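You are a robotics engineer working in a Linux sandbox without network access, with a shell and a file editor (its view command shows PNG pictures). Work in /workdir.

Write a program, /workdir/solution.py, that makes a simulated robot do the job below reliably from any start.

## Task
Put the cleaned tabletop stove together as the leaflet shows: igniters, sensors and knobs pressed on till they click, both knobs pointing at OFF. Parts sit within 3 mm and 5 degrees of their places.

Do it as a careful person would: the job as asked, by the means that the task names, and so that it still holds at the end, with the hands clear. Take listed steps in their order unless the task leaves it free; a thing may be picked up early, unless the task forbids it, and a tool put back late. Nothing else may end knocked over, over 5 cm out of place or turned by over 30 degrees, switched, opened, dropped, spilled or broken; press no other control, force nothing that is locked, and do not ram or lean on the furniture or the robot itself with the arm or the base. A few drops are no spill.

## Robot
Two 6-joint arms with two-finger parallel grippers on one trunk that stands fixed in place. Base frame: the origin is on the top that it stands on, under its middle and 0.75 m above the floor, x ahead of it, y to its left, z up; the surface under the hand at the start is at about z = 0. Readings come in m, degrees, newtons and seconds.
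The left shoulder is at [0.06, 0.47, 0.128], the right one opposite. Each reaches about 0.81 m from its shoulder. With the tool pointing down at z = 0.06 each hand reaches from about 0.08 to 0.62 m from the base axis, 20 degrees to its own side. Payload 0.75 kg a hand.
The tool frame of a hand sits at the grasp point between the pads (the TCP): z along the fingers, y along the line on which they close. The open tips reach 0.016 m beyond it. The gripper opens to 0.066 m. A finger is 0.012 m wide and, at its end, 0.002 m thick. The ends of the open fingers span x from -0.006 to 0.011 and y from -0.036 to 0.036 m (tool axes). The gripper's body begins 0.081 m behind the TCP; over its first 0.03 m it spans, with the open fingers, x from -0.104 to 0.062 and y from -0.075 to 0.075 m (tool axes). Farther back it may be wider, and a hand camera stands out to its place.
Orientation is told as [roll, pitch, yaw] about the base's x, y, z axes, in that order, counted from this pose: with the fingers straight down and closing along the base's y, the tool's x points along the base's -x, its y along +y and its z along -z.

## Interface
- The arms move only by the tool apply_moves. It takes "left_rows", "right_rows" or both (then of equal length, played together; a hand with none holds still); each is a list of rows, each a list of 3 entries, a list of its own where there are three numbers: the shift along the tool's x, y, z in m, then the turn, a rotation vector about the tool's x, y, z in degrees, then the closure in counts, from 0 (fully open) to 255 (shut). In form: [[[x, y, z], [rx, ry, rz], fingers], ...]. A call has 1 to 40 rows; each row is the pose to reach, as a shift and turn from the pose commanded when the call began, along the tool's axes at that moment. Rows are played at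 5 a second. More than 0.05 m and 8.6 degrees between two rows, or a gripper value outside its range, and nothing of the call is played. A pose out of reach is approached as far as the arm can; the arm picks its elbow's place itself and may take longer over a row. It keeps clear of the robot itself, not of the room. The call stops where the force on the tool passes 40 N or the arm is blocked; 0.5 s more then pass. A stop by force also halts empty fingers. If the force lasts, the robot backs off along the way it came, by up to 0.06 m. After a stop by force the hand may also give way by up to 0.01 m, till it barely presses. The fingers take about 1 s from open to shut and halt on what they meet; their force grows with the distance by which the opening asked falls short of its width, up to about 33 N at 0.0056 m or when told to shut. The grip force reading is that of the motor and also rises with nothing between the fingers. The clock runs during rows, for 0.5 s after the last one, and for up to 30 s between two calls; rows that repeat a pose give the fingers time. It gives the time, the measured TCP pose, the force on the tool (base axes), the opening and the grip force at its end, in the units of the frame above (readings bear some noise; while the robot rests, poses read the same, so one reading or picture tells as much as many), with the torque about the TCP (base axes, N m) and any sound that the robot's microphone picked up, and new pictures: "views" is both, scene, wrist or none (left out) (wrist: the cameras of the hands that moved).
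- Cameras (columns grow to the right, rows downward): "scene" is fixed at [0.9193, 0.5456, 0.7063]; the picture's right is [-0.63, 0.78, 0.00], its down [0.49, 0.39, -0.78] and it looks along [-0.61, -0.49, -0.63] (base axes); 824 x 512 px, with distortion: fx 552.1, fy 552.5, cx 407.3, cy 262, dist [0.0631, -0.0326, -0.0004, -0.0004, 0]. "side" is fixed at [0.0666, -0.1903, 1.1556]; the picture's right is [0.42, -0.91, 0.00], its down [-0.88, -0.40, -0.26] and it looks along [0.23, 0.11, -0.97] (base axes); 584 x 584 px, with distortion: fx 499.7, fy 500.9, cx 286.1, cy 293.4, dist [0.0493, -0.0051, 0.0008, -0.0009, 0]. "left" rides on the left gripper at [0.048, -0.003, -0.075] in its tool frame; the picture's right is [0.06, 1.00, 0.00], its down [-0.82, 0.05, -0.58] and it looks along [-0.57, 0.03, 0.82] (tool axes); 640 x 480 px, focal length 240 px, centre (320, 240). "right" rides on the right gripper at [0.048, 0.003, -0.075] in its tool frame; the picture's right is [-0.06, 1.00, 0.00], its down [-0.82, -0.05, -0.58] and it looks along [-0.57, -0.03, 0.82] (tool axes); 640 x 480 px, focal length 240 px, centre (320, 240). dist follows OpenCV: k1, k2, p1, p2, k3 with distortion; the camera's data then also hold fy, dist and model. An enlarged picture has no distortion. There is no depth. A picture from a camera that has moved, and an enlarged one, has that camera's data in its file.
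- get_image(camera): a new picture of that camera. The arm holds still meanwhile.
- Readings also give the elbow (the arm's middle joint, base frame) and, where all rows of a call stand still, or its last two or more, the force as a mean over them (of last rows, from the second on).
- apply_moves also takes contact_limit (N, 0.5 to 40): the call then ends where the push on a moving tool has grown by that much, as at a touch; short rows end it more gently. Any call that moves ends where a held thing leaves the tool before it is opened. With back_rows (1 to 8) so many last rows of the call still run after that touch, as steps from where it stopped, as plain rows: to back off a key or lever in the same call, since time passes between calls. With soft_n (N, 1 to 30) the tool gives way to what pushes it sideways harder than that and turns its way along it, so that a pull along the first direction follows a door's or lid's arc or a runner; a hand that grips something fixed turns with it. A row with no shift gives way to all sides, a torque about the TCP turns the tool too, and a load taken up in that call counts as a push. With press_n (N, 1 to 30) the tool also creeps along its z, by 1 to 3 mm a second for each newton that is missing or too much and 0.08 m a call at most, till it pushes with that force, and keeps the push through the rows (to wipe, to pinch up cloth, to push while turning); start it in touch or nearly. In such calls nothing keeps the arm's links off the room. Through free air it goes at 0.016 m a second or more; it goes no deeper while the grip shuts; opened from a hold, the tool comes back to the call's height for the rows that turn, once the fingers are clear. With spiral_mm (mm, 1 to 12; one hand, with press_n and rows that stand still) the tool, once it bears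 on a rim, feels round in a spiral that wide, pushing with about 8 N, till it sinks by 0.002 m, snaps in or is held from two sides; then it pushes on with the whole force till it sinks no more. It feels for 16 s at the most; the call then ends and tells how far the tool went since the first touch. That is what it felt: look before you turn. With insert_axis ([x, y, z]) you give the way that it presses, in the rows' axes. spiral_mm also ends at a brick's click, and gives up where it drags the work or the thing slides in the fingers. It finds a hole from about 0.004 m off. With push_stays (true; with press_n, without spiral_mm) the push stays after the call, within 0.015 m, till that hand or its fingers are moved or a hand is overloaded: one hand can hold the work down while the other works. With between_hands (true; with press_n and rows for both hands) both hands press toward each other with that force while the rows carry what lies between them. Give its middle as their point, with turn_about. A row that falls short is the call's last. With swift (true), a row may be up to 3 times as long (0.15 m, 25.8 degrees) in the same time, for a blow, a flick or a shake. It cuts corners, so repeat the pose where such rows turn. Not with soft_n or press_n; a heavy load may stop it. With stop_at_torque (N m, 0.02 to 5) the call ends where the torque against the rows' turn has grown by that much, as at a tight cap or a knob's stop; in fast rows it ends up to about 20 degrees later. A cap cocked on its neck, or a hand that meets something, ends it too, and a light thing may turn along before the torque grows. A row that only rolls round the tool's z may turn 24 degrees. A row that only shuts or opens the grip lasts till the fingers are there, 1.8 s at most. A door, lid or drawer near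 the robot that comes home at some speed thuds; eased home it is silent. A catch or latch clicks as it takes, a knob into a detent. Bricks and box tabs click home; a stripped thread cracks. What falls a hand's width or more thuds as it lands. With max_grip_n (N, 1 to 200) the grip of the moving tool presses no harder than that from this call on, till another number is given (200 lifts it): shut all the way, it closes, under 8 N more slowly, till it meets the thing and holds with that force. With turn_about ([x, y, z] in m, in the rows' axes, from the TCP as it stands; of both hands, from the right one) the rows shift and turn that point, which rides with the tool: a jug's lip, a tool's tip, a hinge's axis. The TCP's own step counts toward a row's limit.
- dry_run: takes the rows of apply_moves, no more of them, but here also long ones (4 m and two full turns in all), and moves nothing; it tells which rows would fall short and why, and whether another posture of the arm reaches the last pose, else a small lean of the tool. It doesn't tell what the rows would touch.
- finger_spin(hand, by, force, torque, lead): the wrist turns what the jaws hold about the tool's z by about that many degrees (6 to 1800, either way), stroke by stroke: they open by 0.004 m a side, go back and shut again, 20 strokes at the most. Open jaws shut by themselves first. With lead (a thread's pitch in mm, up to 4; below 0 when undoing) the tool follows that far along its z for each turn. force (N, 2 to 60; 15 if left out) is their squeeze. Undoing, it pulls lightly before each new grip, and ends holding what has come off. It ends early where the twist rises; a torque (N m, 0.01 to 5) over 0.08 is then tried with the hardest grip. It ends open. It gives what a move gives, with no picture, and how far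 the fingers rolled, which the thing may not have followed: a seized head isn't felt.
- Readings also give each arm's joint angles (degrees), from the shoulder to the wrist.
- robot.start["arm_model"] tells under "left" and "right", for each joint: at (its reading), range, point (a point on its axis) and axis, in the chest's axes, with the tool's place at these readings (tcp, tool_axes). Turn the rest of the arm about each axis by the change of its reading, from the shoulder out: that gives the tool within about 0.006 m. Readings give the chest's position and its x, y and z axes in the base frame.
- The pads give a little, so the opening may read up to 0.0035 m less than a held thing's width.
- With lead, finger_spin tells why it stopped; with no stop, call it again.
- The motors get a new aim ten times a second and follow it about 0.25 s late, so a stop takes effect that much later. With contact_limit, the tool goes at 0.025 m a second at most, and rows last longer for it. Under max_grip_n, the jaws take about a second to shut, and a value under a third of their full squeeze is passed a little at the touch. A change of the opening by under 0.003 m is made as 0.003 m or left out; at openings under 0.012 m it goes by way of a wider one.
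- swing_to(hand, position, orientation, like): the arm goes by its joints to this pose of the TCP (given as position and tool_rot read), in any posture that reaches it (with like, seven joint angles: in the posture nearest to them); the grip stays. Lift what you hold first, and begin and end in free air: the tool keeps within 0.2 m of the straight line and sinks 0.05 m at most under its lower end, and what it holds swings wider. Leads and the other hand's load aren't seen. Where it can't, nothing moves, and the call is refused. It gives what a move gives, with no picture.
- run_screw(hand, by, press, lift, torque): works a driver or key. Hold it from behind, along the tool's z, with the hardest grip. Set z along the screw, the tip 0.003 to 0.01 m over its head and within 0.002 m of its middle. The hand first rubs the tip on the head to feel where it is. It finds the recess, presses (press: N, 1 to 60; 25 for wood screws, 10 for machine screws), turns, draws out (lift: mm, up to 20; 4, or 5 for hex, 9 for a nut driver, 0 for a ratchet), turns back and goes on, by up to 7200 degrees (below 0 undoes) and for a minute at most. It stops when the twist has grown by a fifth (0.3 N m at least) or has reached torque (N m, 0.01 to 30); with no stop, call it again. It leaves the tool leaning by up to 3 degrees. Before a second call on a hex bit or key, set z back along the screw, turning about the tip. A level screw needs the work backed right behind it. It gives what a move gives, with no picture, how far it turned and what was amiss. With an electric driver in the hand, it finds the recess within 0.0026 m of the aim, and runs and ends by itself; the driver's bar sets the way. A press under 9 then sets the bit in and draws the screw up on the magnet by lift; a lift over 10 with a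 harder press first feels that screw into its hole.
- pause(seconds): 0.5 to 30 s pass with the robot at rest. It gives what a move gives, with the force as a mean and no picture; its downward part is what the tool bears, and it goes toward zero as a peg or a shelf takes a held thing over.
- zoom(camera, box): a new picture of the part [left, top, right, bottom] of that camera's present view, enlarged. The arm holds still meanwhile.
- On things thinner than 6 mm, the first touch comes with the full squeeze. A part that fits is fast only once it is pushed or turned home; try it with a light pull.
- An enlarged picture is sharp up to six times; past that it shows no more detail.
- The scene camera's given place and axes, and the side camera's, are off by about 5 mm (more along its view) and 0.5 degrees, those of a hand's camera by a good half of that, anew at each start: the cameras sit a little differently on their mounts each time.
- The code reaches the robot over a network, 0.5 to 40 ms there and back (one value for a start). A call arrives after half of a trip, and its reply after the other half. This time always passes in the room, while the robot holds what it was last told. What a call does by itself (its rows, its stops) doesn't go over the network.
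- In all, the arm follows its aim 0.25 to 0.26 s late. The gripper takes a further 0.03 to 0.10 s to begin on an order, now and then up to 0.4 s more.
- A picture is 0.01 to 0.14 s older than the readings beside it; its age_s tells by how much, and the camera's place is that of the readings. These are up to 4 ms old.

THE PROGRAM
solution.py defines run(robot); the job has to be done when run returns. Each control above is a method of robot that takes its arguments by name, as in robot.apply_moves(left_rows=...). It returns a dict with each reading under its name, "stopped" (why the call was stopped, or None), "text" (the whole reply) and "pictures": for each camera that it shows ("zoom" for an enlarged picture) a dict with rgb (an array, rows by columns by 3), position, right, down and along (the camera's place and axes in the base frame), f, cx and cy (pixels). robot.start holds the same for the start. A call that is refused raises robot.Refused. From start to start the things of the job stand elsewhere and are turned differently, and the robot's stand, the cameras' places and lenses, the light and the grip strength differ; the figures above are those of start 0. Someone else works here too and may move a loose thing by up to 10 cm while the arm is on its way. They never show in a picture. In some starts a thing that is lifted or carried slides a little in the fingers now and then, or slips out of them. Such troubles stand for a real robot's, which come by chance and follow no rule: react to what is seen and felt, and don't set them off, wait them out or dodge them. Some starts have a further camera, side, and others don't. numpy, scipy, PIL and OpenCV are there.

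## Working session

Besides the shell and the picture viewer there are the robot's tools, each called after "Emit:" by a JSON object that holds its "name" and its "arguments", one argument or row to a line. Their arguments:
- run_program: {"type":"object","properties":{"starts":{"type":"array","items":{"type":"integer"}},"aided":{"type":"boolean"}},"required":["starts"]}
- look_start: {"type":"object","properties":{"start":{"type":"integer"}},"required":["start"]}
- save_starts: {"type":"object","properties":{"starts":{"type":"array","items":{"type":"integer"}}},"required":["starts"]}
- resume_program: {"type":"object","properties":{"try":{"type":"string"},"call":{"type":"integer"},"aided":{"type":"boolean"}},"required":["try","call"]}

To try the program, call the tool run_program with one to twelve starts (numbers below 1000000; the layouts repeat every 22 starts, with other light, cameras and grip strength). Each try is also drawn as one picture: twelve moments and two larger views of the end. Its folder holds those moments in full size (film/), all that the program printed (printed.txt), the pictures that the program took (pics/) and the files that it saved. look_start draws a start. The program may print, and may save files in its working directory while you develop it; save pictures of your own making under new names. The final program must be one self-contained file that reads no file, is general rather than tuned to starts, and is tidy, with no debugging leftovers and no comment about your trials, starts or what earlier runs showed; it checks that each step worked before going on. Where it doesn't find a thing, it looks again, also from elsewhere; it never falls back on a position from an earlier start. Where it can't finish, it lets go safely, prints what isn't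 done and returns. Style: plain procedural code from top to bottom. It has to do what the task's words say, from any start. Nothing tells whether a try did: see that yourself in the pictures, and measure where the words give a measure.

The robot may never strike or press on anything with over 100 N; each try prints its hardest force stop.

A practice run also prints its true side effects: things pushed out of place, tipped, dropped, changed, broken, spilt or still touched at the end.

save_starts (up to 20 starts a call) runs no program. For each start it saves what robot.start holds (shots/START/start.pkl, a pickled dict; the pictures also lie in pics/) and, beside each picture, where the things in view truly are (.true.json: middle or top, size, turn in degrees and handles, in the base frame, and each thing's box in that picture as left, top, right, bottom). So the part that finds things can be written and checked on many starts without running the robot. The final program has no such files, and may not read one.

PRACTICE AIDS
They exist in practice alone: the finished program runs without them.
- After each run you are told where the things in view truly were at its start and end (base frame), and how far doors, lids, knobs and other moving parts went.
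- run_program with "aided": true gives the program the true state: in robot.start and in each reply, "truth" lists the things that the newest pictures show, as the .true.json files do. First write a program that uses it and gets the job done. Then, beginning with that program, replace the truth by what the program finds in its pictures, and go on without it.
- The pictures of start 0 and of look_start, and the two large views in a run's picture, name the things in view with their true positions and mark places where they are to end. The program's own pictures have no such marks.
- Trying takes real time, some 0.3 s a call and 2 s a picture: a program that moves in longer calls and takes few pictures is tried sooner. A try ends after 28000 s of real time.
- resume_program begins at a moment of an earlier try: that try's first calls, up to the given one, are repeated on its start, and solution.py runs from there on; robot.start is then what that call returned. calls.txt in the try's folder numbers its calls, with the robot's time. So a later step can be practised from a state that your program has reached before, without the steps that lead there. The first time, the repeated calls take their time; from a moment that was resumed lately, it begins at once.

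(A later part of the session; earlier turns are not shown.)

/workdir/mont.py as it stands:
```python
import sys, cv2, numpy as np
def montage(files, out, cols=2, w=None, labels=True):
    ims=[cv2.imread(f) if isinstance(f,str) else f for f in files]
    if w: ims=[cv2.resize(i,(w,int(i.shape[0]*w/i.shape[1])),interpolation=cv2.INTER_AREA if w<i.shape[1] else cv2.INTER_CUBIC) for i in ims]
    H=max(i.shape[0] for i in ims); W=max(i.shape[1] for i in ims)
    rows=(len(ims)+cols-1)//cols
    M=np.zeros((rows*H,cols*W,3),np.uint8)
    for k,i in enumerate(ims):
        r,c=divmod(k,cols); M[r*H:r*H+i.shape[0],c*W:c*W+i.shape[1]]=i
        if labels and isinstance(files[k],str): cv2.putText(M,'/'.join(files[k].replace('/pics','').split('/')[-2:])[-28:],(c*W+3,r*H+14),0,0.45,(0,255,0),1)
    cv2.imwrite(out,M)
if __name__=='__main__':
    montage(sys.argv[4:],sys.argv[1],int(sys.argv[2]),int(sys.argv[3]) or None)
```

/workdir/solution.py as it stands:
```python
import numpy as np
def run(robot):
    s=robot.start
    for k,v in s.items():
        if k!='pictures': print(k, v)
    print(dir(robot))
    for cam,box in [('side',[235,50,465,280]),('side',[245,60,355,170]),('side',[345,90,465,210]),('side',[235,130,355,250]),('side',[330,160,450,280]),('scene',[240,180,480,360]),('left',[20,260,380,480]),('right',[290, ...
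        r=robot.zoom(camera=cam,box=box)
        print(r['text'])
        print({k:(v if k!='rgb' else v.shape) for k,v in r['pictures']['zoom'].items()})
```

View /workdir/tmp/a.png

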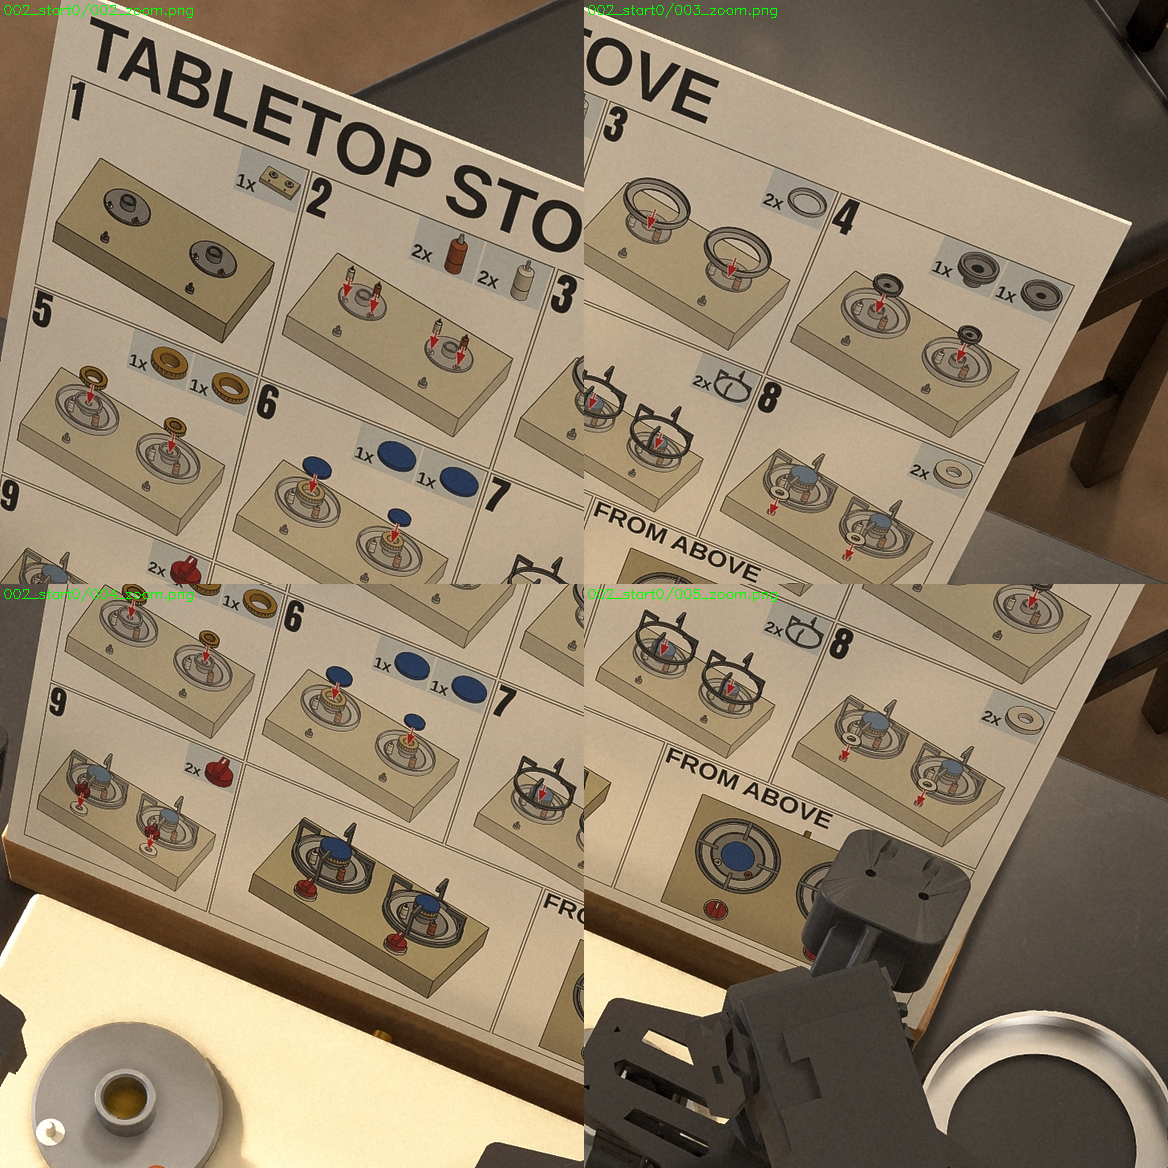

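View /workdir/tmp/b.png

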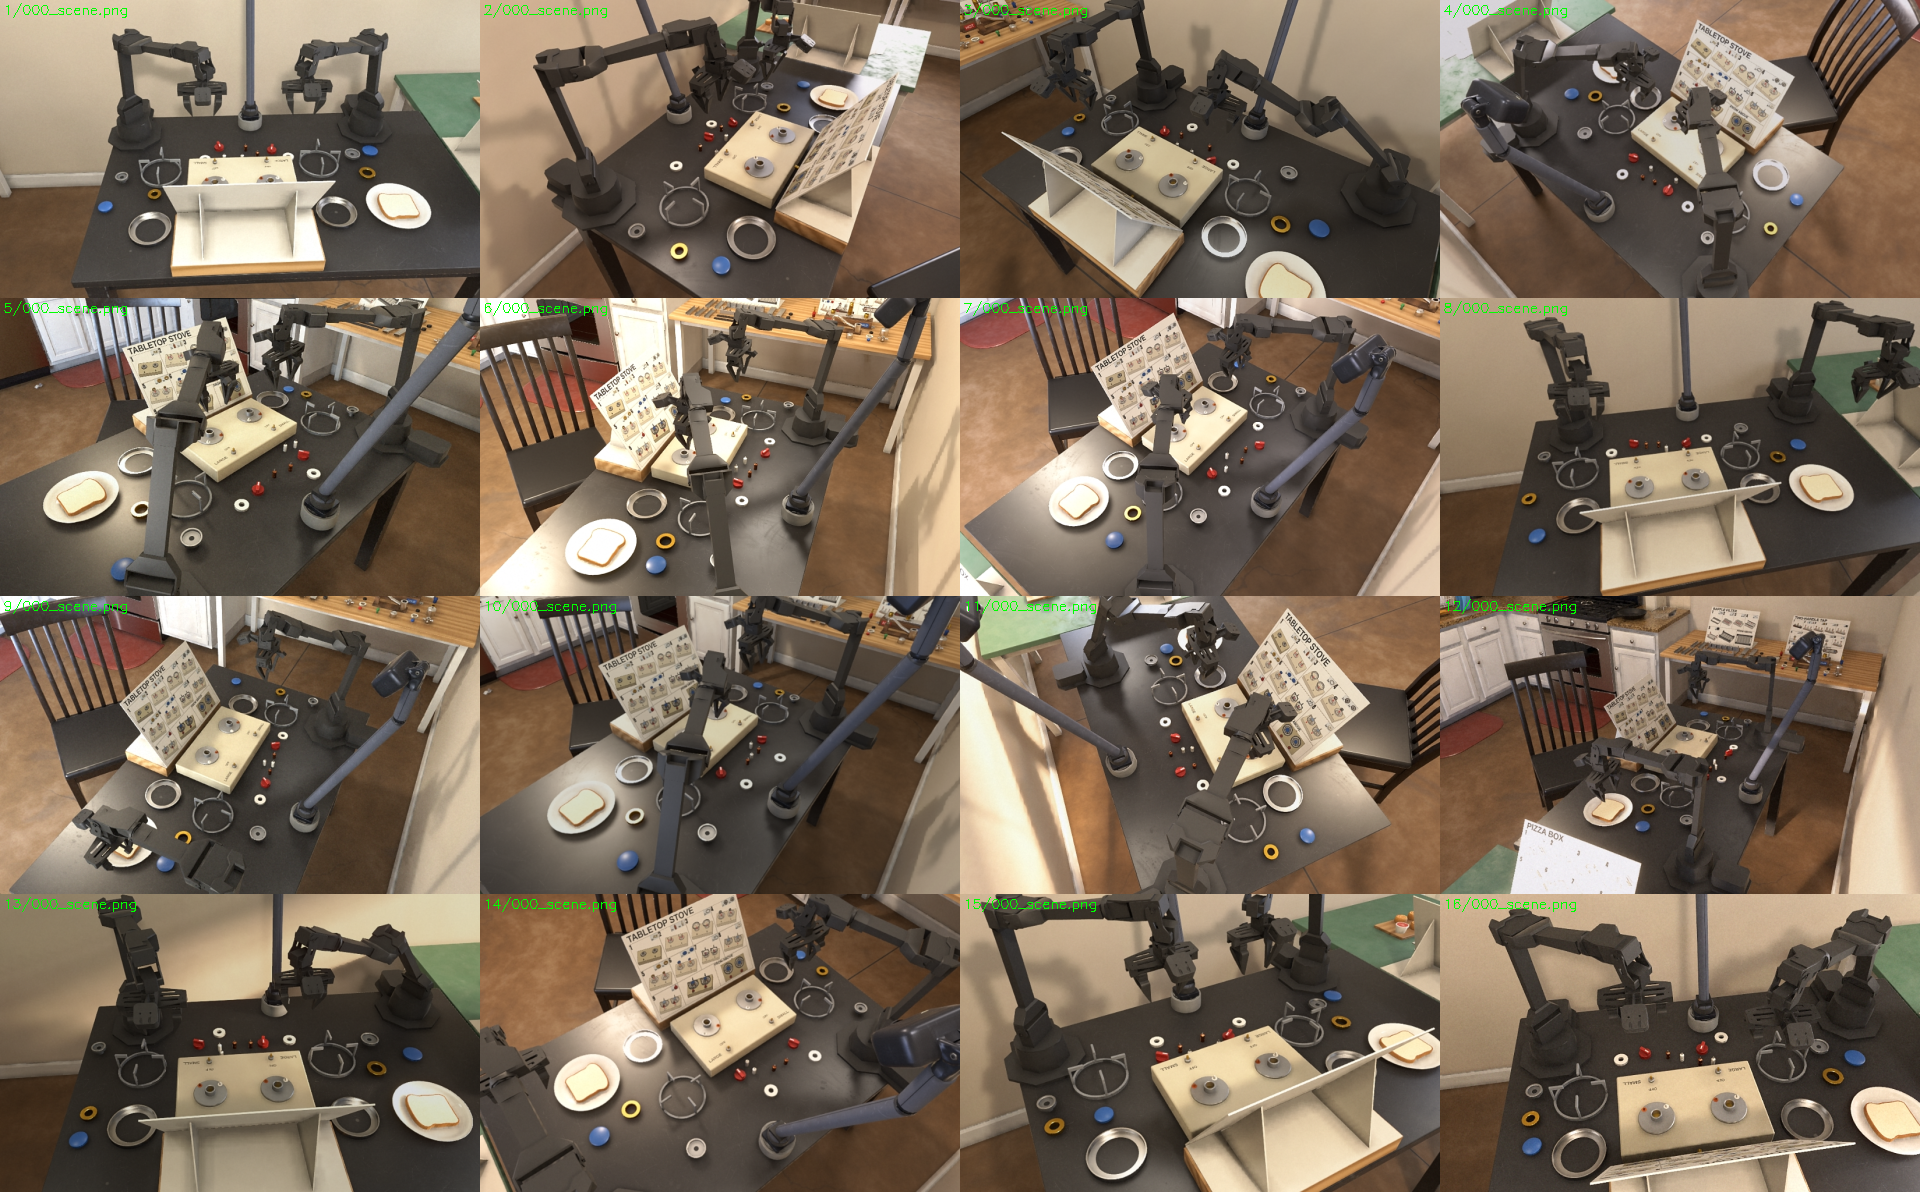

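```bash
cd /workdir; python3 mont.py tmp/b.png 5 390 shots/{0,1,2,3,4,5,6,7,8,9,10,11,12,13,14,15,16,17,18,19}/pics/000_side.png; python3 - <<'E'
import pickle, json, numpy as np
import cv2
im=np.full((800,1400,3),255,np.uint8)
col={'drip':(0,0,0),'base':(128,128,128),'flame r':(0,180,220),'cap':(255,0,0),'pan':(0,128,0),'bezel':(255,0,255),'ign':(255,255,0),'sensor':(0,80,160),'stove knob':(0,0,255)}
for s in range(20):
    d=pickle.load(open(f'shots/{s}/start.pkl','rb'))
    t=json.load(open(f'shots/{s}/pics/000_scene.true.json'))['things']
    p=d['pictures']
    print(s,list(p), np.round(p['scene']['position'],2), p['scene']['rgb'].shape, round(p['scene']['f']), np.round(p['side']['position'],2),p['side']['rgb'].shape,round(p['side']['f']), d['left_position'], d['left_tool_rot'], d['right_position'],d['right_tool_rot'], d['chest position'],len(t), sorted(set(x['name'] for x in t)-{'drip ring','large burner base','large flame ring','large burner cap','pan support','knob bezel','small burner base','small flame ring','small burner cap','igniter','flame sensor','stove knob'}))
    for x in t:
        c=[v for k,v in col.items() if k in x['name']]
        c=c[0] if c else (0,255,0)
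        cv2.circle(im,(int(700-x['centre'][1]*1000),int(750-x['centre'][0]*1000)),3 if 'small' in x['name'] else 5,c,-1)
        if x['tilt']: print('tilt',x)
for v in np.arange(-.7,.71,.1): cv2.line(im,(int(700-v*1000),0),(int(700-v*1000),800),(200,200,200)); cv2.putText(im,f'{v:.1f}',(int(700-v*1000),790),0,.4,(0,0,0))
for v in np.arange(0,.71,.1): cv2.line(im,(0,int(750-v*1000)),(1400,int(750-v*1000)),(200,200,200)); cv2.putText(im,f'{v:.1f}',(0,int(750-v*1000)),0,.4,(0,0,0))
cv2.imwrite('tmp/a.png',im)
E
```

```text
0 ['scene', 'right', 'left', 'side'] [0.92 0.55 0.71] (512, 824, 3) 552 [ 0.07 -0.19  1.16] (584, 584, 3) 500 [0.3368, 0.1044, 0.2368] [0.7, 0.5, -0.3] [0.3546, -0.22, 0.2377] [-0.6, 0.7, 0.2] [0.0002, 0.0001, 0.1281] 16 []
1 ['scene', 'right', 'left', 'side'] [ 1.38 -0.12  1.  ] (512, 824, 3) 690 [ 0.06 -0.96  0.44] (584, 584, 3) 586 [0.3204, 0.1488, 0.2785] [0.7, 0.5, -0.3] [0.3065, -0.1757, 0.2736] [-0.5, 0.5, 0.2] [-0.0001, -0.0, 0.1281] 16 []
2 ['scene', 'right', 'left', 'side'] [ 0.66 -0.78  0.73] (512, 824, 3) 512 [ 0.05 -0.33  1.13] (584, 584, 3) 521 [0.334, 0.1136, 0.2374] [0.7, 0.5, -0.3] [0.2936, -0.1965, 0.2704] [-0.4, 0.4, 0.2] [0.0, -0.0001, 0.128] 16 []
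3 ['scene', 'right', 'left', 'side'] [0.88 0.35 0.84] (512, 824, 3) 544 [ 0.05 -1.04  0.44] (584, 584, 3) 597 [0.2885, 0.0048, 0.2363] [0.9, 0.4, -0.3] [0.4416, -0.3954, 0.2379] [-0.1, 0.8, 0.1] [-0.0001, -0.0001, 0.1281] 16 []
4 ['scene', 'right', 'left', 'side'] [-0.26 -0.59  1.3 ] (512, 824, 3) 690 [0.06 0.1  1.18] (584, 584, 3) 547 [0.3281, 0.1284, 0.2375] [0.7, 0.5, -0.4] [0.3174, -0.1546, 0.2601] [-0.6, 0.5, 0.3] [0.0001, -0.0001, 0.128] 16 []
5 ['scene', 'right', 'left', 'side'] [-0.3   0.58  0.74] (512, 824, 3) 582 [0.06 0.09 1.16] (584, 584, 3) 544 [0.3471, 0.0619, 0.2362] [0.8, 0.5, -0.3] [0.3089, -0.1704, 0.2377] [-0.7, 0.6, 0.2] [0.0001, -0.0001, 0.1279] 16 []
6 ['scene', 'right', 'left', 'side'] [-0.08  0.91  0.97] (512, 824, 3) 682 [-0.17 -0.44  1.42] (584, 584, 3) 683 [0.3496, 0.0447, 0.2363] [0.8, 0.5, -0.4] [0.3087, -0.2822, 0.3052] [-0.5, 0.5, 0.1] [-0.0001, -0.0, 0.1281] 16 []
7 ['scene', 'right', 'left', 'side'] [-0.28  0.71  1.21] (512, 824, 3) 690 [ 0.02 -0.16  1.19] (584, 584, 3) 498 [0.3422, 0.0846, 0.2365] [0.8, 0.5, -0.3] [0.3354, -0.249, 0.2594] [-0.4, 0.4, 0.2] [0.0, -0.0001, 0.1281] 16 []
8 ['scene', 'right', 'left', 'side'] [ 1.06 -0.24  0.81] (512, 824, 3) 520 [-0.24  0.65  0.74] (584, 584, 3) 469 [0.3971, 0.4688, 0.2885] [0.1, 0.7, 0.0] [0.3419, -0.3709, 0.2933] [-0.2, 0.8, 0.1] [0.0, 0.0, 0.1281] 16 []
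9 ['scene', 'right', 'left', 'side'] [-0.13  0.79  1.24] (512, 824, 3) 690 [ 0.02 -0.32  1.2 ] (584, 584, 3) 544 [0.3955, 0.469, 0.2032] [0.1, 0.8, -0.1] [0.2972, -0.295, 0.3466] [-0.5, 0.4, 0.0] [0.0001, -0.0001, 0.1281] 16 []
10 ['scene', 'right', 'left', 'side'] [-0.18  0.59  0.82] (512, 824, 3) 522 [-0.02 -0.2   1.15] (584, 584, 3) 530 [0.2875, 0.0237, 0.2361] [0.8, 0.5, -0.4] [0.2795, -0.2165, 0.3229] [-0.6, 0.5, 0.1] [0.0, 0.0, 0.1282] 16 []
11 ['scene', 'right', 'left', 'side'] [ 0.06 -0.55  1.01] (512, 824, 3) 529 [-0.01  0.24  1.13] (584, 584, 3) 583 [0.3426, 0.0831, 0.258] [0.7, 0.6, -0.4] [0.3565, -0.2167, 0.2378] [-0.5, 0.6, 0.1] [-0.0001, 0.0001, 0.128] 16 []
12 ['scene', 'right', 'left', 'side'] [-0.31  1.36  1.14] (512, 824, 3) 690 [0.05 0.18 1.2 ] (584, 584, 3) 498 [0.3959, 0.4702, 0.2322] [0.1, 0.9, -0.2] [0.4193, -0.3965, 0.2383] [-0.2, 0.7, 0.1] [0.0001, -0.0, 0.1279] 16 []
13 ['scene', 'right', 'left', 'side'] [ 1.07 -0.22  0.85] (512, 824, 3) 639 [-0.13 -0.33  1.5 ] (584, 584, 3) 668 [0.288, 0.0121, 0.2354] [0.9, 0.5, -0.3] [0.3933, -0.3573, 0.2686] [-0.4, 0.7, 0.1] [-0.0, -0.0, 0.128] 16 []
14 ['scene', 'right', 'left', 'side'] [-0.17  0.34  1.05] (512, 824, 3) 630 [ 0.07 -0.32  1.2 ] (584, 584, 3) 518 [0.3966, 0.4691, 0.2732] [0.1, 0.7, 0.0] [0.3243, -0.3312, 0.2783] [-0.4, 0.6, 0.1] [-0.0, -0.0, 0.128] 16 []
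15 ['scene', 'right', 'left', 'side'] [ 0.97 -0.46  0.74] (512, 824, 3) 658 [0.08 0.33 1.1 ] (584, 584, 3) 514 [0.2794, 0.0705, 0.268] [0.8, 0.4, -0.5] [0.2979, -0.19, 0.2705] [-0.5, 0.4, 0.2] [-0.0001, 0.0002, 0.1278] 16 []
16 ['scene', 'right', 'left', 'side'] [ 0.89 -0.22  0.88] (512, 824, 3) 650 [-0.1   0.16  1.1 ] (584, 584, 3) 641 [0.3419, 0.0875, 0.2366] [0.8, 0.5, -0.3] [0.2849, -0.2098, 0.29] [-0.7, 0.5, 0.1] [0.0001, 0.0001, 0.1281] 16 []
17 ['scene', 'right', 'left', 'side'] [ 0.92 -0.37  0.82] (512, 824, 3) 567 [-0.02 -0.16  1.15] (584, 584, 3) 502 [0.3364, 0.1044, 0.2363] [0.9, 0.6, -0.3] [0.315, -0.1575, 0.2377] [-0.5, 0.5, 0.3] [0.0, -0.0001, 0.1279] 16 []
18 ['scene', 'right', 'left', 'side'] [ 0.64 -0.84  0.78] (512, 824, 3) 511 [-0.12  0.68  0.78] (584, 584, 3) 568 [0.3008, 0.4696, 0.323] [0.1, 0.7, 0.0] [0.2767, -0.2206, 0.3272] [-0.6, 0.5, 0.1] [0.0, -0.0001, 0.128] 16 []
19 ['scene', 'right', 'left', 'side'] [0.88 0.52 0.75] (512, 824, 3) 564 [-0.1  -0.39  1.47] (584, 584, 3) 732 [0.2868, 0.0332, 0.2617] [0.8, 0.4, -0.4] [0.3186, -0.2706, 0.2901] [-0.4, 0.6, 0.1] [0.0, -0.0, 0.128] 16 []
```

View /workdir/tmp/b.png

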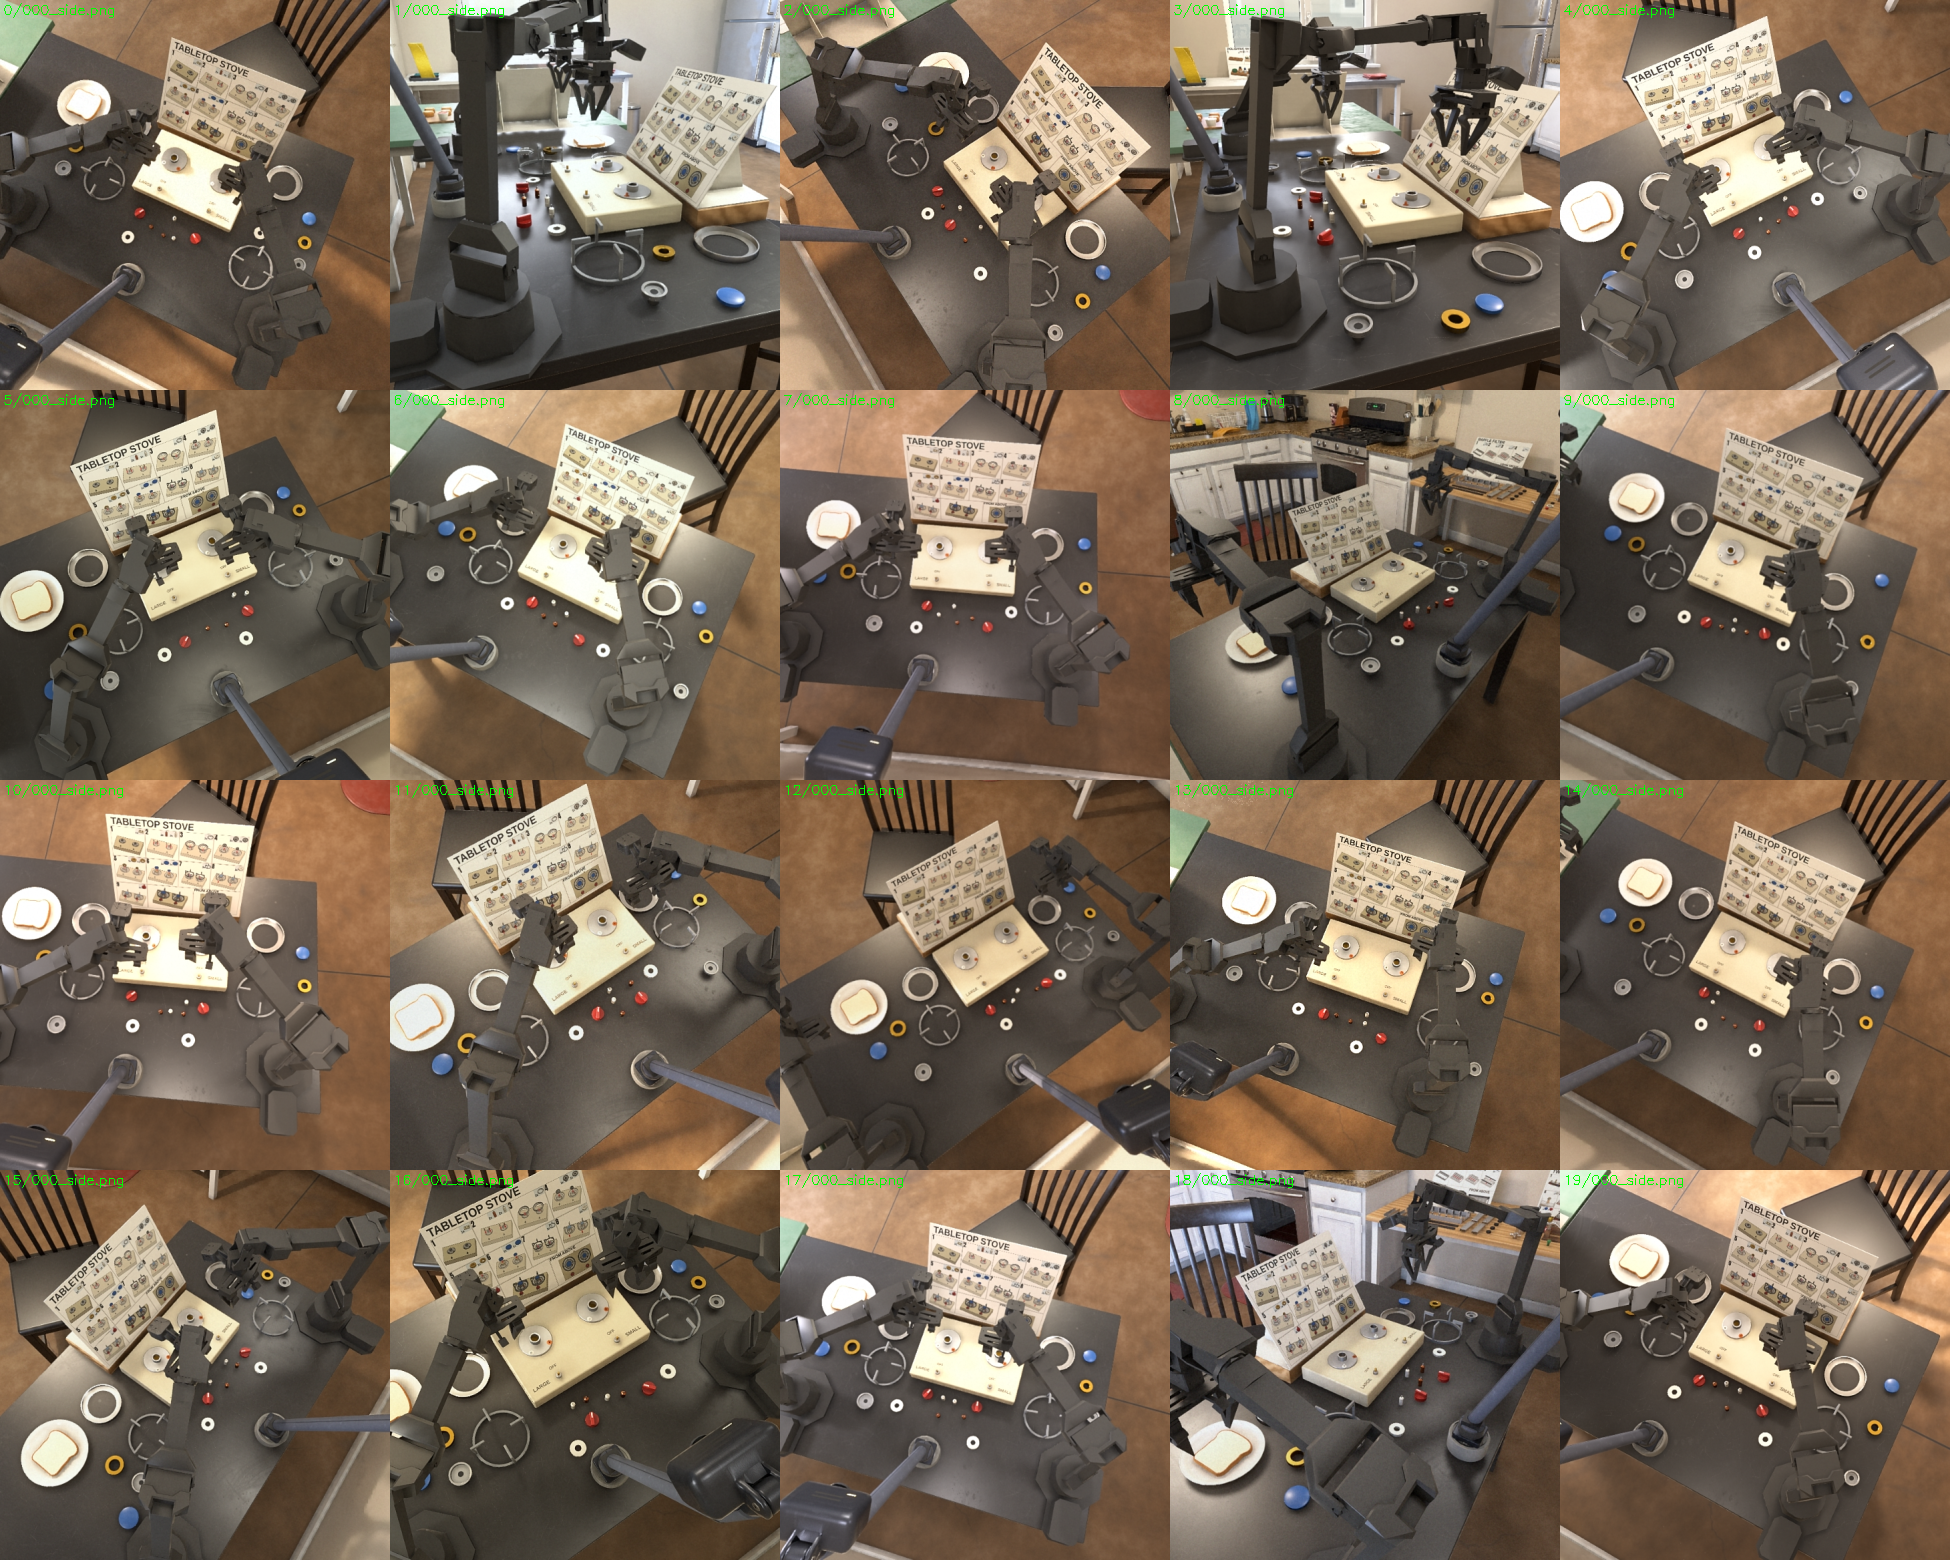

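View /workdir/tmp/a.png

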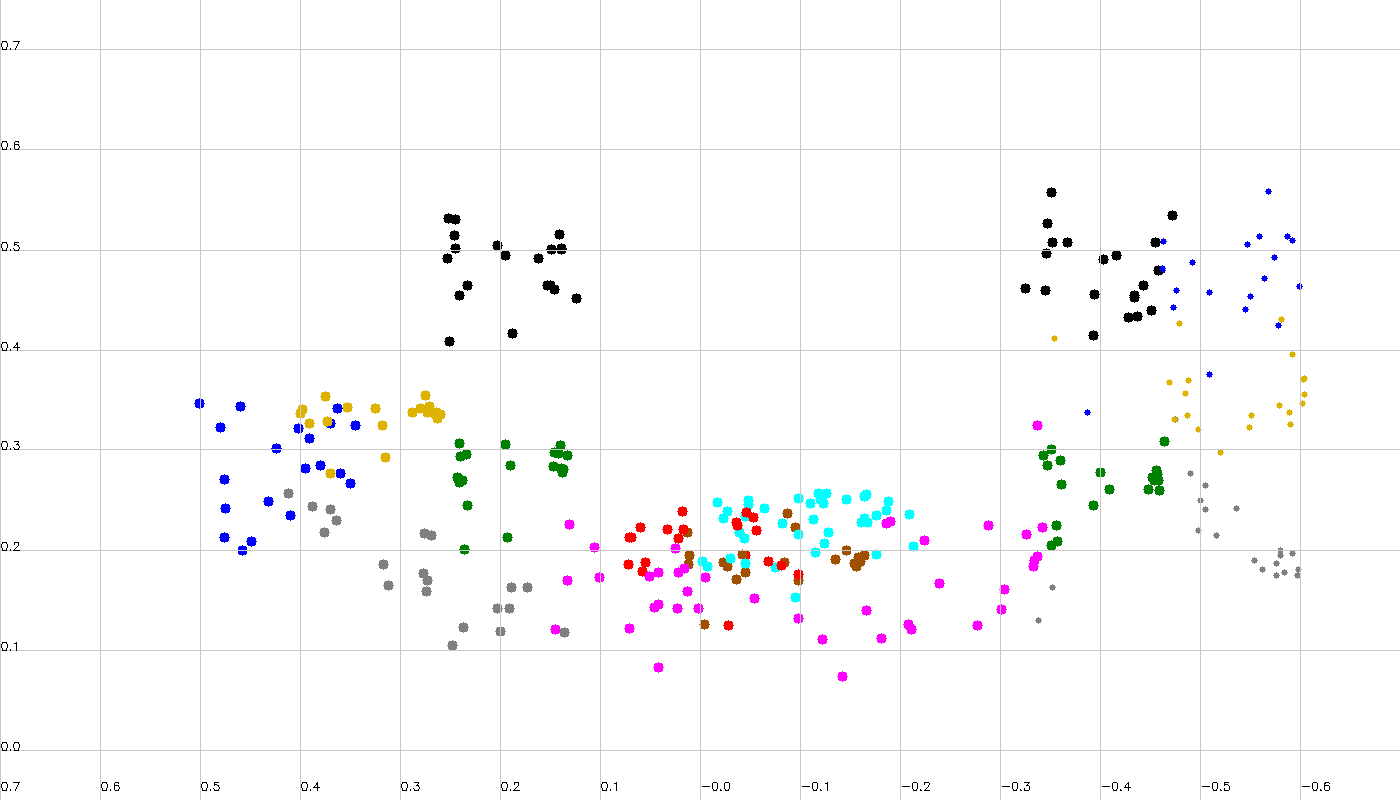

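```bash
cd /workdir; cat > lib0.py <<'E'
import numpy as np, pickle, time, os
from scipy.spatial.transform import Rotation as Rot
R0=np.diag([-1.,1,-1])
np.set_printoptions(precision=4,suppress=True,linewidth=200)
def rpy(r,p,y): return Rot.from_euler('xyz',[r,p,y],degrees=True).as_matrix()@R0
def eul(R): return Rot.from_matrix(R@R0).as_euler('xyz',degrees=True)
S={}
def init(robot):
    S['robot']=robot; S['r']=robot.start; S['grip']={'left':0,'right':0}; S['log']=[]
    S['cmd']={h:(np.array(robot.start[h+'_position'])+[0,0,0.006],rpy(0,0,0)) for h in('left','right')}
def meas(h): return np.array(S['r'][h+'_position']), rpy(*S['r'][h+'_tool_rot'])
def show(h,tag=''):
    r=S['r']; p,R=meas(h); c,Rc=S['cmd'][h]
    print(tag,h,'t',r['clock'],'p',p,'p-cmd',np.round((p-c)*1e3,1),'rot',r[h+'_tool_rot'],'F',r[h+'_contact_force'],'T',r[h+'_torque'],'gap',r[h+'_finger_gap'],r[h+'_gripper_force'],'q',r[h+'_joint angles'],r['stopped'])
def go(h,p,R=None,grip=None,step=0.03,hold=1,tag='',**kw):
    c,Rc=S['cmd'][h]
    if R is None: R=Rc
    if grip is not None: S['grip'][h]=grip
    d=Rc.T@(np.array(p)-c); w=Rot.from_matrix(Rc.T@R).as_rotvec(degrees=True)
    n=int(max(1,np.ceil(np.linalg.norm(d)/step),np.ceil(np.linalg.norm(w)/7)))
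    rows=[[list(map(float,d*min(1,k/n))),list(map(float,w*min(1,k/n))),S['grip'][h]] for k in range(1,n+1+hold)]
    kw.setdefault('views','none')
    S['r']=S['robot'].apply_moves(**{h+'_rows':rows},**kw)
    S['cmd'][h]=(np.array(p,float),R)
    show(h,tag)
    return S['r']
def snap(h,box=None,tag=''):
    r=S['robot'].get_image(camera=h) if box is None else S['robot'].zoom(camera=h,box=box)
    pic=list(r['pictures'].values())[0]
    S['log'].append(dict(tag=tag,cam=h,pic=pic,r={k:v for k,v in S['r'].items() if k!='pictures'},truth=r.get('truth')))
    return pic
def proj(pic,P):
    d=np.asarray(P)-pic['position']
    z=d@pic['along']
    return np.stack([pic['cx']+pic['f']*(d@pic['right'])/z,pic['cy']+pic['f']*(d@pic['down'])/z],-1)
def save(name='log.pkl'): pickle.dump(S['log'],open(name,'wb'))
E
cat > exp.py <<'E'
def run(robot):
    init(robot)
    print(os.getcwd(), os.listdir('.'))
    h='left'
    r=go(h,[0.337,0.104,0.24]); print(r['text']); print(r.keys())
    r=go(h,[0.42,0.04,0.16]); 
    snap(h)
    for b in ([213,0,426,160],[213,80,426,240],[240,40,400,160]): snap(h,b)
    r=go(h,[0.35,0.04,0.14]); 
    snap(h)
    for b in ([213,0,426,160],[240,40,400,160]): snap(h,b)
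    go(h,[0.35,0.04,0.2]); 
    go(h,[0.2,0.04,0.2]); 
    go(h,[0.2,0.04,0.1]); 
    snap(h)
    for b in ([100,0,420,240],[260,0,580,240]): snap(h,b)
    go(h,[0.2,0.04,0.2]); 
    go(h,[0.26,0.26,0.2]); 
    go(h,[0.26,0.26,0.16]); 
    snap(h)
    go(h,[0.26,0.40,0.16]); 
    go(h,[0.26,0.40,0.09]); 
    snap(h)
    snap(h,[160,0,480,240])
    go(h,[0.33,0.44,0.09]); 
    snap(h)
    snap(h,[160,0,480,240])
    go(h,[0.33,0.44,0.2]); 
    go(h,[0.50,0.25,0.2]); 
    go(h,[0.50,0.25,0.1]); 
    snap(h)
    snap(h,[160,0,480,240])
    save()
E
cat lib0.py exp.py > solution.py
```

```text
(no output)
```

Emit:
{"name": "run_program", "arguments": {
  "starts": [0],
  "aided": true
}}

```text
start 0: the program ran to its end; ended at 24 s after 32 calls; force stops 0; side effects: none; picture: runs/003_start0/film.png
truly, at the start (base frame, m): drip ring middle [0.502, 0.245, 0.008], turned -85.0 degrees; large burner base middle [0.244, 0.388, 0.014], turned -118.0 degrees; large flame ring middle [0.341, 0.398, 0.008], turned -87.0 degrees; large burner cap middle [0.323, 0.48, 0.007], turned -78.0 degrees; pan support middle [0.268, 0.241, 0.034], turned -89.0 degrees; knob bezel middle [0.122, 0.071, 0.004], turned -58.0 degrees; drip ring middle [0.527, -0.347, 0.008], turned -93.0 degrees; small burner base middle [0.277, -0.49, 0.014], turned -106.0 degrees; small flame ring middle [0.357, -0.485, 0.008], turned -74.0 degrees; small burner cap middle [0.443, -0.473, 0.007], turned -85.0 degrees; pan support middle [0.205, -0.351, 0.034], turned -95.0 degrees; knob bezel middle [0.325, -0.337, 0.004], turned -101.0 degrees; igniter middle [0.183, -0.075, 0.017], turned -176.0 degrees; flame sensor middle [0.186, 0.012, 0.017], turned -143.0 degrees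; stove knob middle [0.213, 0.071, 0.013], turned -121.0 degrees; igniter middle [0.246, -0.048, 0.017], turned -175.0 degrees
truly, at the end (base frame, m): drip ring middle [0.502, 0.245, 0.008], turned -85.0 degrees; large burner base middle [0.244, 0.388, 0.014], turned -118.0 degrees; large flame ring middle [0.341, 0.398, 0.008], turned -87.0 degrees; large burner cap middle [0.323, 0.48, 0.007], turned -78.0 degrees; pan support middle [0.268, 0.241, 0.034], turned -89.0 degrees; knob bezel middle [0.122, 0.071, 0.004], turned -58.0 degrees; drip ring middle [0.527, -0.347, 0.008], turned -93.0 degrees; small burner base middle [0.277, -0.49, 0.014], turned -106.0 degrees; small flame ring middle [0.357, -0.485, 0.008], turned -74.0 degrees; small burner cap middle [0.443, -0.473, 0.007], turned -85.0 degrees; pan support middle [0.205, -0.351, 0.034], turned -95.0 degrees; knob bezel middle [0.325, -0.337, 0.004], turned -101.0 degrees; igniter middle [0.183, -0.075, 0.017], turned -176.0 degrees; flame sensor middle [0.186, 0.012, 0.017], turned -143.0 degrees; stove knob middle [0.213, 0.071, 0.013], turned -121.0 degrees; igniter middle [0.246, -0.048, 0.017], turned -175.0 degrees
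0.01] gap 0.0659 0.0 q [50.3, 55.7, 0.0, 15.0, 0.0, 110.7, 49.9] None
 left t 4.5 p [0.3473 0.0442 0.1177] p-cmd [ -2.7   4.2 -22.3] rot [2.5, 1.7, -0.6] F [1.8, -1.5, -1.5] T [0.04, 0.09, -0.03] gap 0.0659 0.1 q [56.0, 36.1, 0.0, 57.4, 0.0, 89.5, 55.4] None
 left t 5.7 p [0.3489 0.0417 0.1922] p-cmd [-1.1  1.7 -7.8] rot [0.8, 0.5, -0.5] F [-2.8, 3.0, -1.8] T [-0.1, -0.01, -0.04] gap 0.0659 0.0 q [56.0, 36.4, 0.0, 42.5, 0.0, 102.1, 55.4] None
 left t 7.5 p [0.1974 0.0409 0.1848] p-cmd [ -2.6   0.9 -15.2] rot [1.6, 0.5, -0.6] F [2.2, -5.0, 1.2] T [0.1, 0.05, -0.01] gap 0.0659 0.0 q [72.3, 19.5, 0.0, 71.7, 0.0, 90.5, 71.6] None
 left t 9.0 p [0.1971 0.0414 0.099 ] p-cmd [-2.9  1.4 -1. ] rot [0.1, 0.0, -0.5] F [0.7, -0.1, 0.5] T [0.11, 0.08, 0.02] gap 0.0659 0.0 q [72.3, 21.1, 0.0, 85.9, 0.0, 73.2, 71.7] None
 left t 10.6 p [0.1975 0.0411 0.1832] p-cmd [ -2.5   1.1 -16.8] rot [1.9, 0.5, -0.4] F [0.6, -0.1, -3.2] T [-0.12, 0.02, 0.03] gap 0.0659 0.0 q [72.3, 19.7, 0.0, 71.7, 0.0, 90.6, 71.8] None
 left t 12.9 p [0.262  0.2592 0.1933] p-cmd [ 2.  -0.8 -6.7] rot [0.8, 0.5, -0.3] F [2.3, -2.1, 1.2] T [0.1, 0.03, 0.02] gap 0.0659 0.0 q [46.3, -11.6, 0.0, 109.4, -0.1, 83.1, 46.0] None
 left t 14.1 p [0.2609 0.2612 0.1617] p-cmd [0.9 1.2 1.7] rot [0.0, -0.2, -0.4] F [-0.2, 0.6, 1.8] T [0.11, 0.03, -0.03] gap 0.0659 0.2 q [46.2, -11.5, 0.0, 115.5, -0.1, 76.0, 45.8] None
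 left t 15.8 p [0.2629 0.3986 0.1585] p-cmd [ 2.9 -1.4 -1.5] rot [0.0, 0.2, -0.4] F [3.1, -0.7, 0.2] T [0.02, -0.08, 0.04] gap 0.0659 0.0 q [19.3, -25.8, 0.0, 128.5, 0.0, 77.6, 18.9] None
 left t 17.2 p [0.2616 0.4002 0.091 ] p-cmd [1.6 0.2 1. ] rot [-0.1, -0.1, -0.5] F [1.2, 0.2, 1.8] T [0.08, 0.08, 0.01] gap 0.0659 0.1 q [19.0, -21.2, 0.0, 138.7, 0.1, 62.4, 18.4] None
 left t 18.6 p [0.3276 0.4408 0.0873] p-cmd [-2.4  0.8 -2.7] rot [-0.1, 0.7, -0.5] F [-3.0, 0.0, -0.7] T [0.01, 0.06, -0.01] gap 0.0659 0.0 q [6.1, -9.3, 0.0, 128.6, 0.1, 61.5, 5.5] None
 left t 20.1 p [0.331  0.4404 0.1914] p-cmd [ 1.   0.4 -8.6] rot [0.0, 1.2, -0.6] F [0.5, 0.0, -1.6] T [0.03, -0.1, -0.01] gap 0.0659 0.0 q [6.1, -15.0, 0.0, 113.0, 0.2, 83.2, 5.5] None
 left t 22.7 p [0.4986 0.25   0.1966] p-cmd [-1.4  0.  -3.4] rot [0.1, 0.6, -0.5] F [-4.4, 1.2, -1.7] T [-0.09, -0.1, 0.01] gap 0.0659 0.0 q [26.6, 28.2, 0.0, 55.6, 0.2, 96.7, 26.0] None
 left t 24.2 p [0.4978 0.2503 0.1014] p-cmd [-2.2  0.3  1.4] rot [-0.1, 0.2, -0.3] F [1.6, -0.5, 1.5] T [0.0, 0.13, 0.05] gap 0.0659 0.1 q [26.6, 28.8, 0.0, 73.0, 0.2, 78.4, 26.1] None
```

```bash
cd /workdir; head -32 runs/003_start0/printed.txt; ls . runs/003_start0 runs/003_start0/pics | grep -v json; python3 mont.py tmp/a.png 3 0 $(ls runs/003_start0/pics/*.png | sed -n 5,13p);  python3 mont.py tmp/b.png 3 0 $(ls runs/003_start0/pics/*.png | sed -n 14,22p)
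```

```text
/workdir/runs/003_start0 ['.link', 'solution.py', 'printed.txt', 'pics']
 left t 1.0 p [0.3367 0.1045 0.2368] p-cmd [-0.3  0.5 -3.2] rot [0.7, 0.5, -0.3] F [1.0, -1.3, 1.5] T [0.06, 0.07, 0.01] gap 0.0659 0.0 q [52.9, 21.7, 0.0, 58.4, 0.0, 100.8, 52.5] None
clock: 1.0
left_position: [0.3367, 0.1045, 0.2368]
left_tool_rot: [0.7, 0.5, -0.3]
left_contact_force: [1.0, -1.3, 1.5]
left_torque: [0.06, 0.07, 0.01]
left_finger_gap: 0.0659
left_gripper_force: 0.0
left_joint angles: [52.9, 21.7, 0.0, 58.4, 0.0, 100.8, 52.5]
left_elbow: [0.1599, 0.3379, 0.3851]
right_position: [0.3547, -0.2199, 0.2377]
right_tool_rot: [-0.6, 0.7, 0.2]
right_contact_force: [1.0, 0.4, 0.2]
right_torque: [0.0, 0.04, 0.0]
right_finger_gap: 0.0659
right_gripper_force: 0.0
right_joint angles: [40.3, 6.0, 0.0, 80.8, 0.0, 94.2, 40.1]
right_elbow: [0.1291, -0.4121, 0.42]
left joints allow a turn about the tool's z of: [220.0, -120.0]
chest position: [0.0002, 0.0001, 0.1281]
chest axes: [[1.0, 0.0, 0.0], [0.0, 1.0, 0.0], [0.0, 0.0, 1.0]]
dict_keys(['stopped', 'text', 'clock', 'left_position', 'left_tool_rot', 'left_contact_force', 'left_torque', 'left_finger_gap', 'left_gripper_force', 'left_joint angles', 'left_elbow', 'right_position', 'right_tool_rot', 'right_contact_force', 'right_torque', 'right_finger_gap', 'right_gripper_force', 'right_joint angles', 'right_elbow', "left joints allow a turn about the tool's z of", 'chest position', 'chest axes', 'truth', 'pictures'])
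 left t 3.0 p [0.418  0.0398 0.147 ] p-cmd [ -2.   -0.2 -13. ] rot [1.1, 0.9, -0.3] F [1.0, -2.1, -0.2] T [0.05, 0.06, 0.01] gap 0.0659 0.0 q [50.3, 55.7, 0.0, 15.0, 0.0, 110.7, 49.9] None
 left t 4.5 p [0.3473 0.0442 0.1177] p-cmd [ -2.7   4.2 -22.3] rot [2.5, 1.7, -0.6] F [1.8, -1.5, -1.5] T [0.04, 0.09, -0.03] gap 0.0659 0.1 q [56.0, 36.1, 0.0, 57.4, 0.0, 89.5, 55.4] None
 left t 5.7 p [0.3489 0.0417 0.1922] p-cmd [-1.1  1.7 -7.8] rot [0.8, 0.5, -0.5] F [-2.8, 3.0, -1.8] T [-0.1, -0.01, -0.04] gap 0.0659 0.0 q [56.0, 36.4, 0.0, 42.5, 0.0, 102.1, 55.4] None
 left t 7.5 p [0.1974 0.0409 0.1848] p-cmd [ -2.6   0.9 -15.2] rot [1.6, 0.5, -0.6] F [2.2, -5.0, 1.2] T [0.1, 0.05, -0.01] gap 0.0659 0.0 q [72.3, 19.5, 0.0, 71.7, 0.0, 90.5, 71.6] None
 left t 9.0 p [0.1971 0.0414 0.099 ] p-cmd [-2.9  1.4 -1. ] rot [0.1, 0.0, -0.5] F [0.7, -0.1, 0.5] T [0.11, 0.08, 0.02] gap 0.0659 0.0 q [72.3, 21.1, 0.0, 85.9, 0.0, 73.2, 71.7] None
 left t 10.6 p [0.1975 0.0411 0.1832] p-cmd [ -2.5   1.1 -16.8] rot [1.9, 0.5, -0.4] F [0.6, -0.1, -3.2] T [-0.12, 0.02, 0.03] gap 0.0659 0.0 q [72.3, 19.7, 0.0, 71.7, 0.0, 90.6, 71.8] None
 left t 12.9 p [0.262  0.2592 0.1933] p-cmd [ 2.  -0.8 -6.7] rot [0.8, 0.5, -0.3] F [2.3, -2.1, 1.2] T [0.1, 0.03, 0.02] gap 0.0659 0.0 q [46.3, -11.6, 0.0, 109.4, -0.1, 83.1, 46.0] None
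 left t 14.1 p [0.2609 0.2612 0.1617] p-cmd [0.9 1.2 1.7] rot [0.0, -0.2, -0.4] F [-0.2, 0.6, 1.8] T [0.11, 0.03, -0.03] gap 0.0659 0.2 q [46.2, -11.5, 0.0, 115.5, -0.1, 76.0, 45.8] None
 left t 15.8 p [0.2629 0.3986 0.1585] p-cmd [ 2.9 -1.4 -1.5] rot [0.0, 0.2, -0.4] F [3.1, -0.7, 0.2] T [0.02, -0.08, 0.04] gap 0.0659 0.0 q [19.3, -25.8, 0.0, 128.5, 0.0, 77.6, 18.9] None
.:
exp.py
lib0.py
mont.py
pics
runs
shots
solution.py
start0
tmp

runs/003_start0:
calls.txt
film
film.png
log.pkl
pics
printed.txt
solution.py

runs/003_start0/pics:
000_left.png
000_right.png
000_scene.png
000_side.png
003_left.png
004_zoom.png
005_zoom.png
006_zoom.png
008_left.png
009_zoom.png
010_zoom.png
015_left.png
016_zoom.png
017_zoom.png
022_left.png
025_left.png
026_zoom.png
029_left.png
030_zoom.png
035_left.png
036_zoom.png
```

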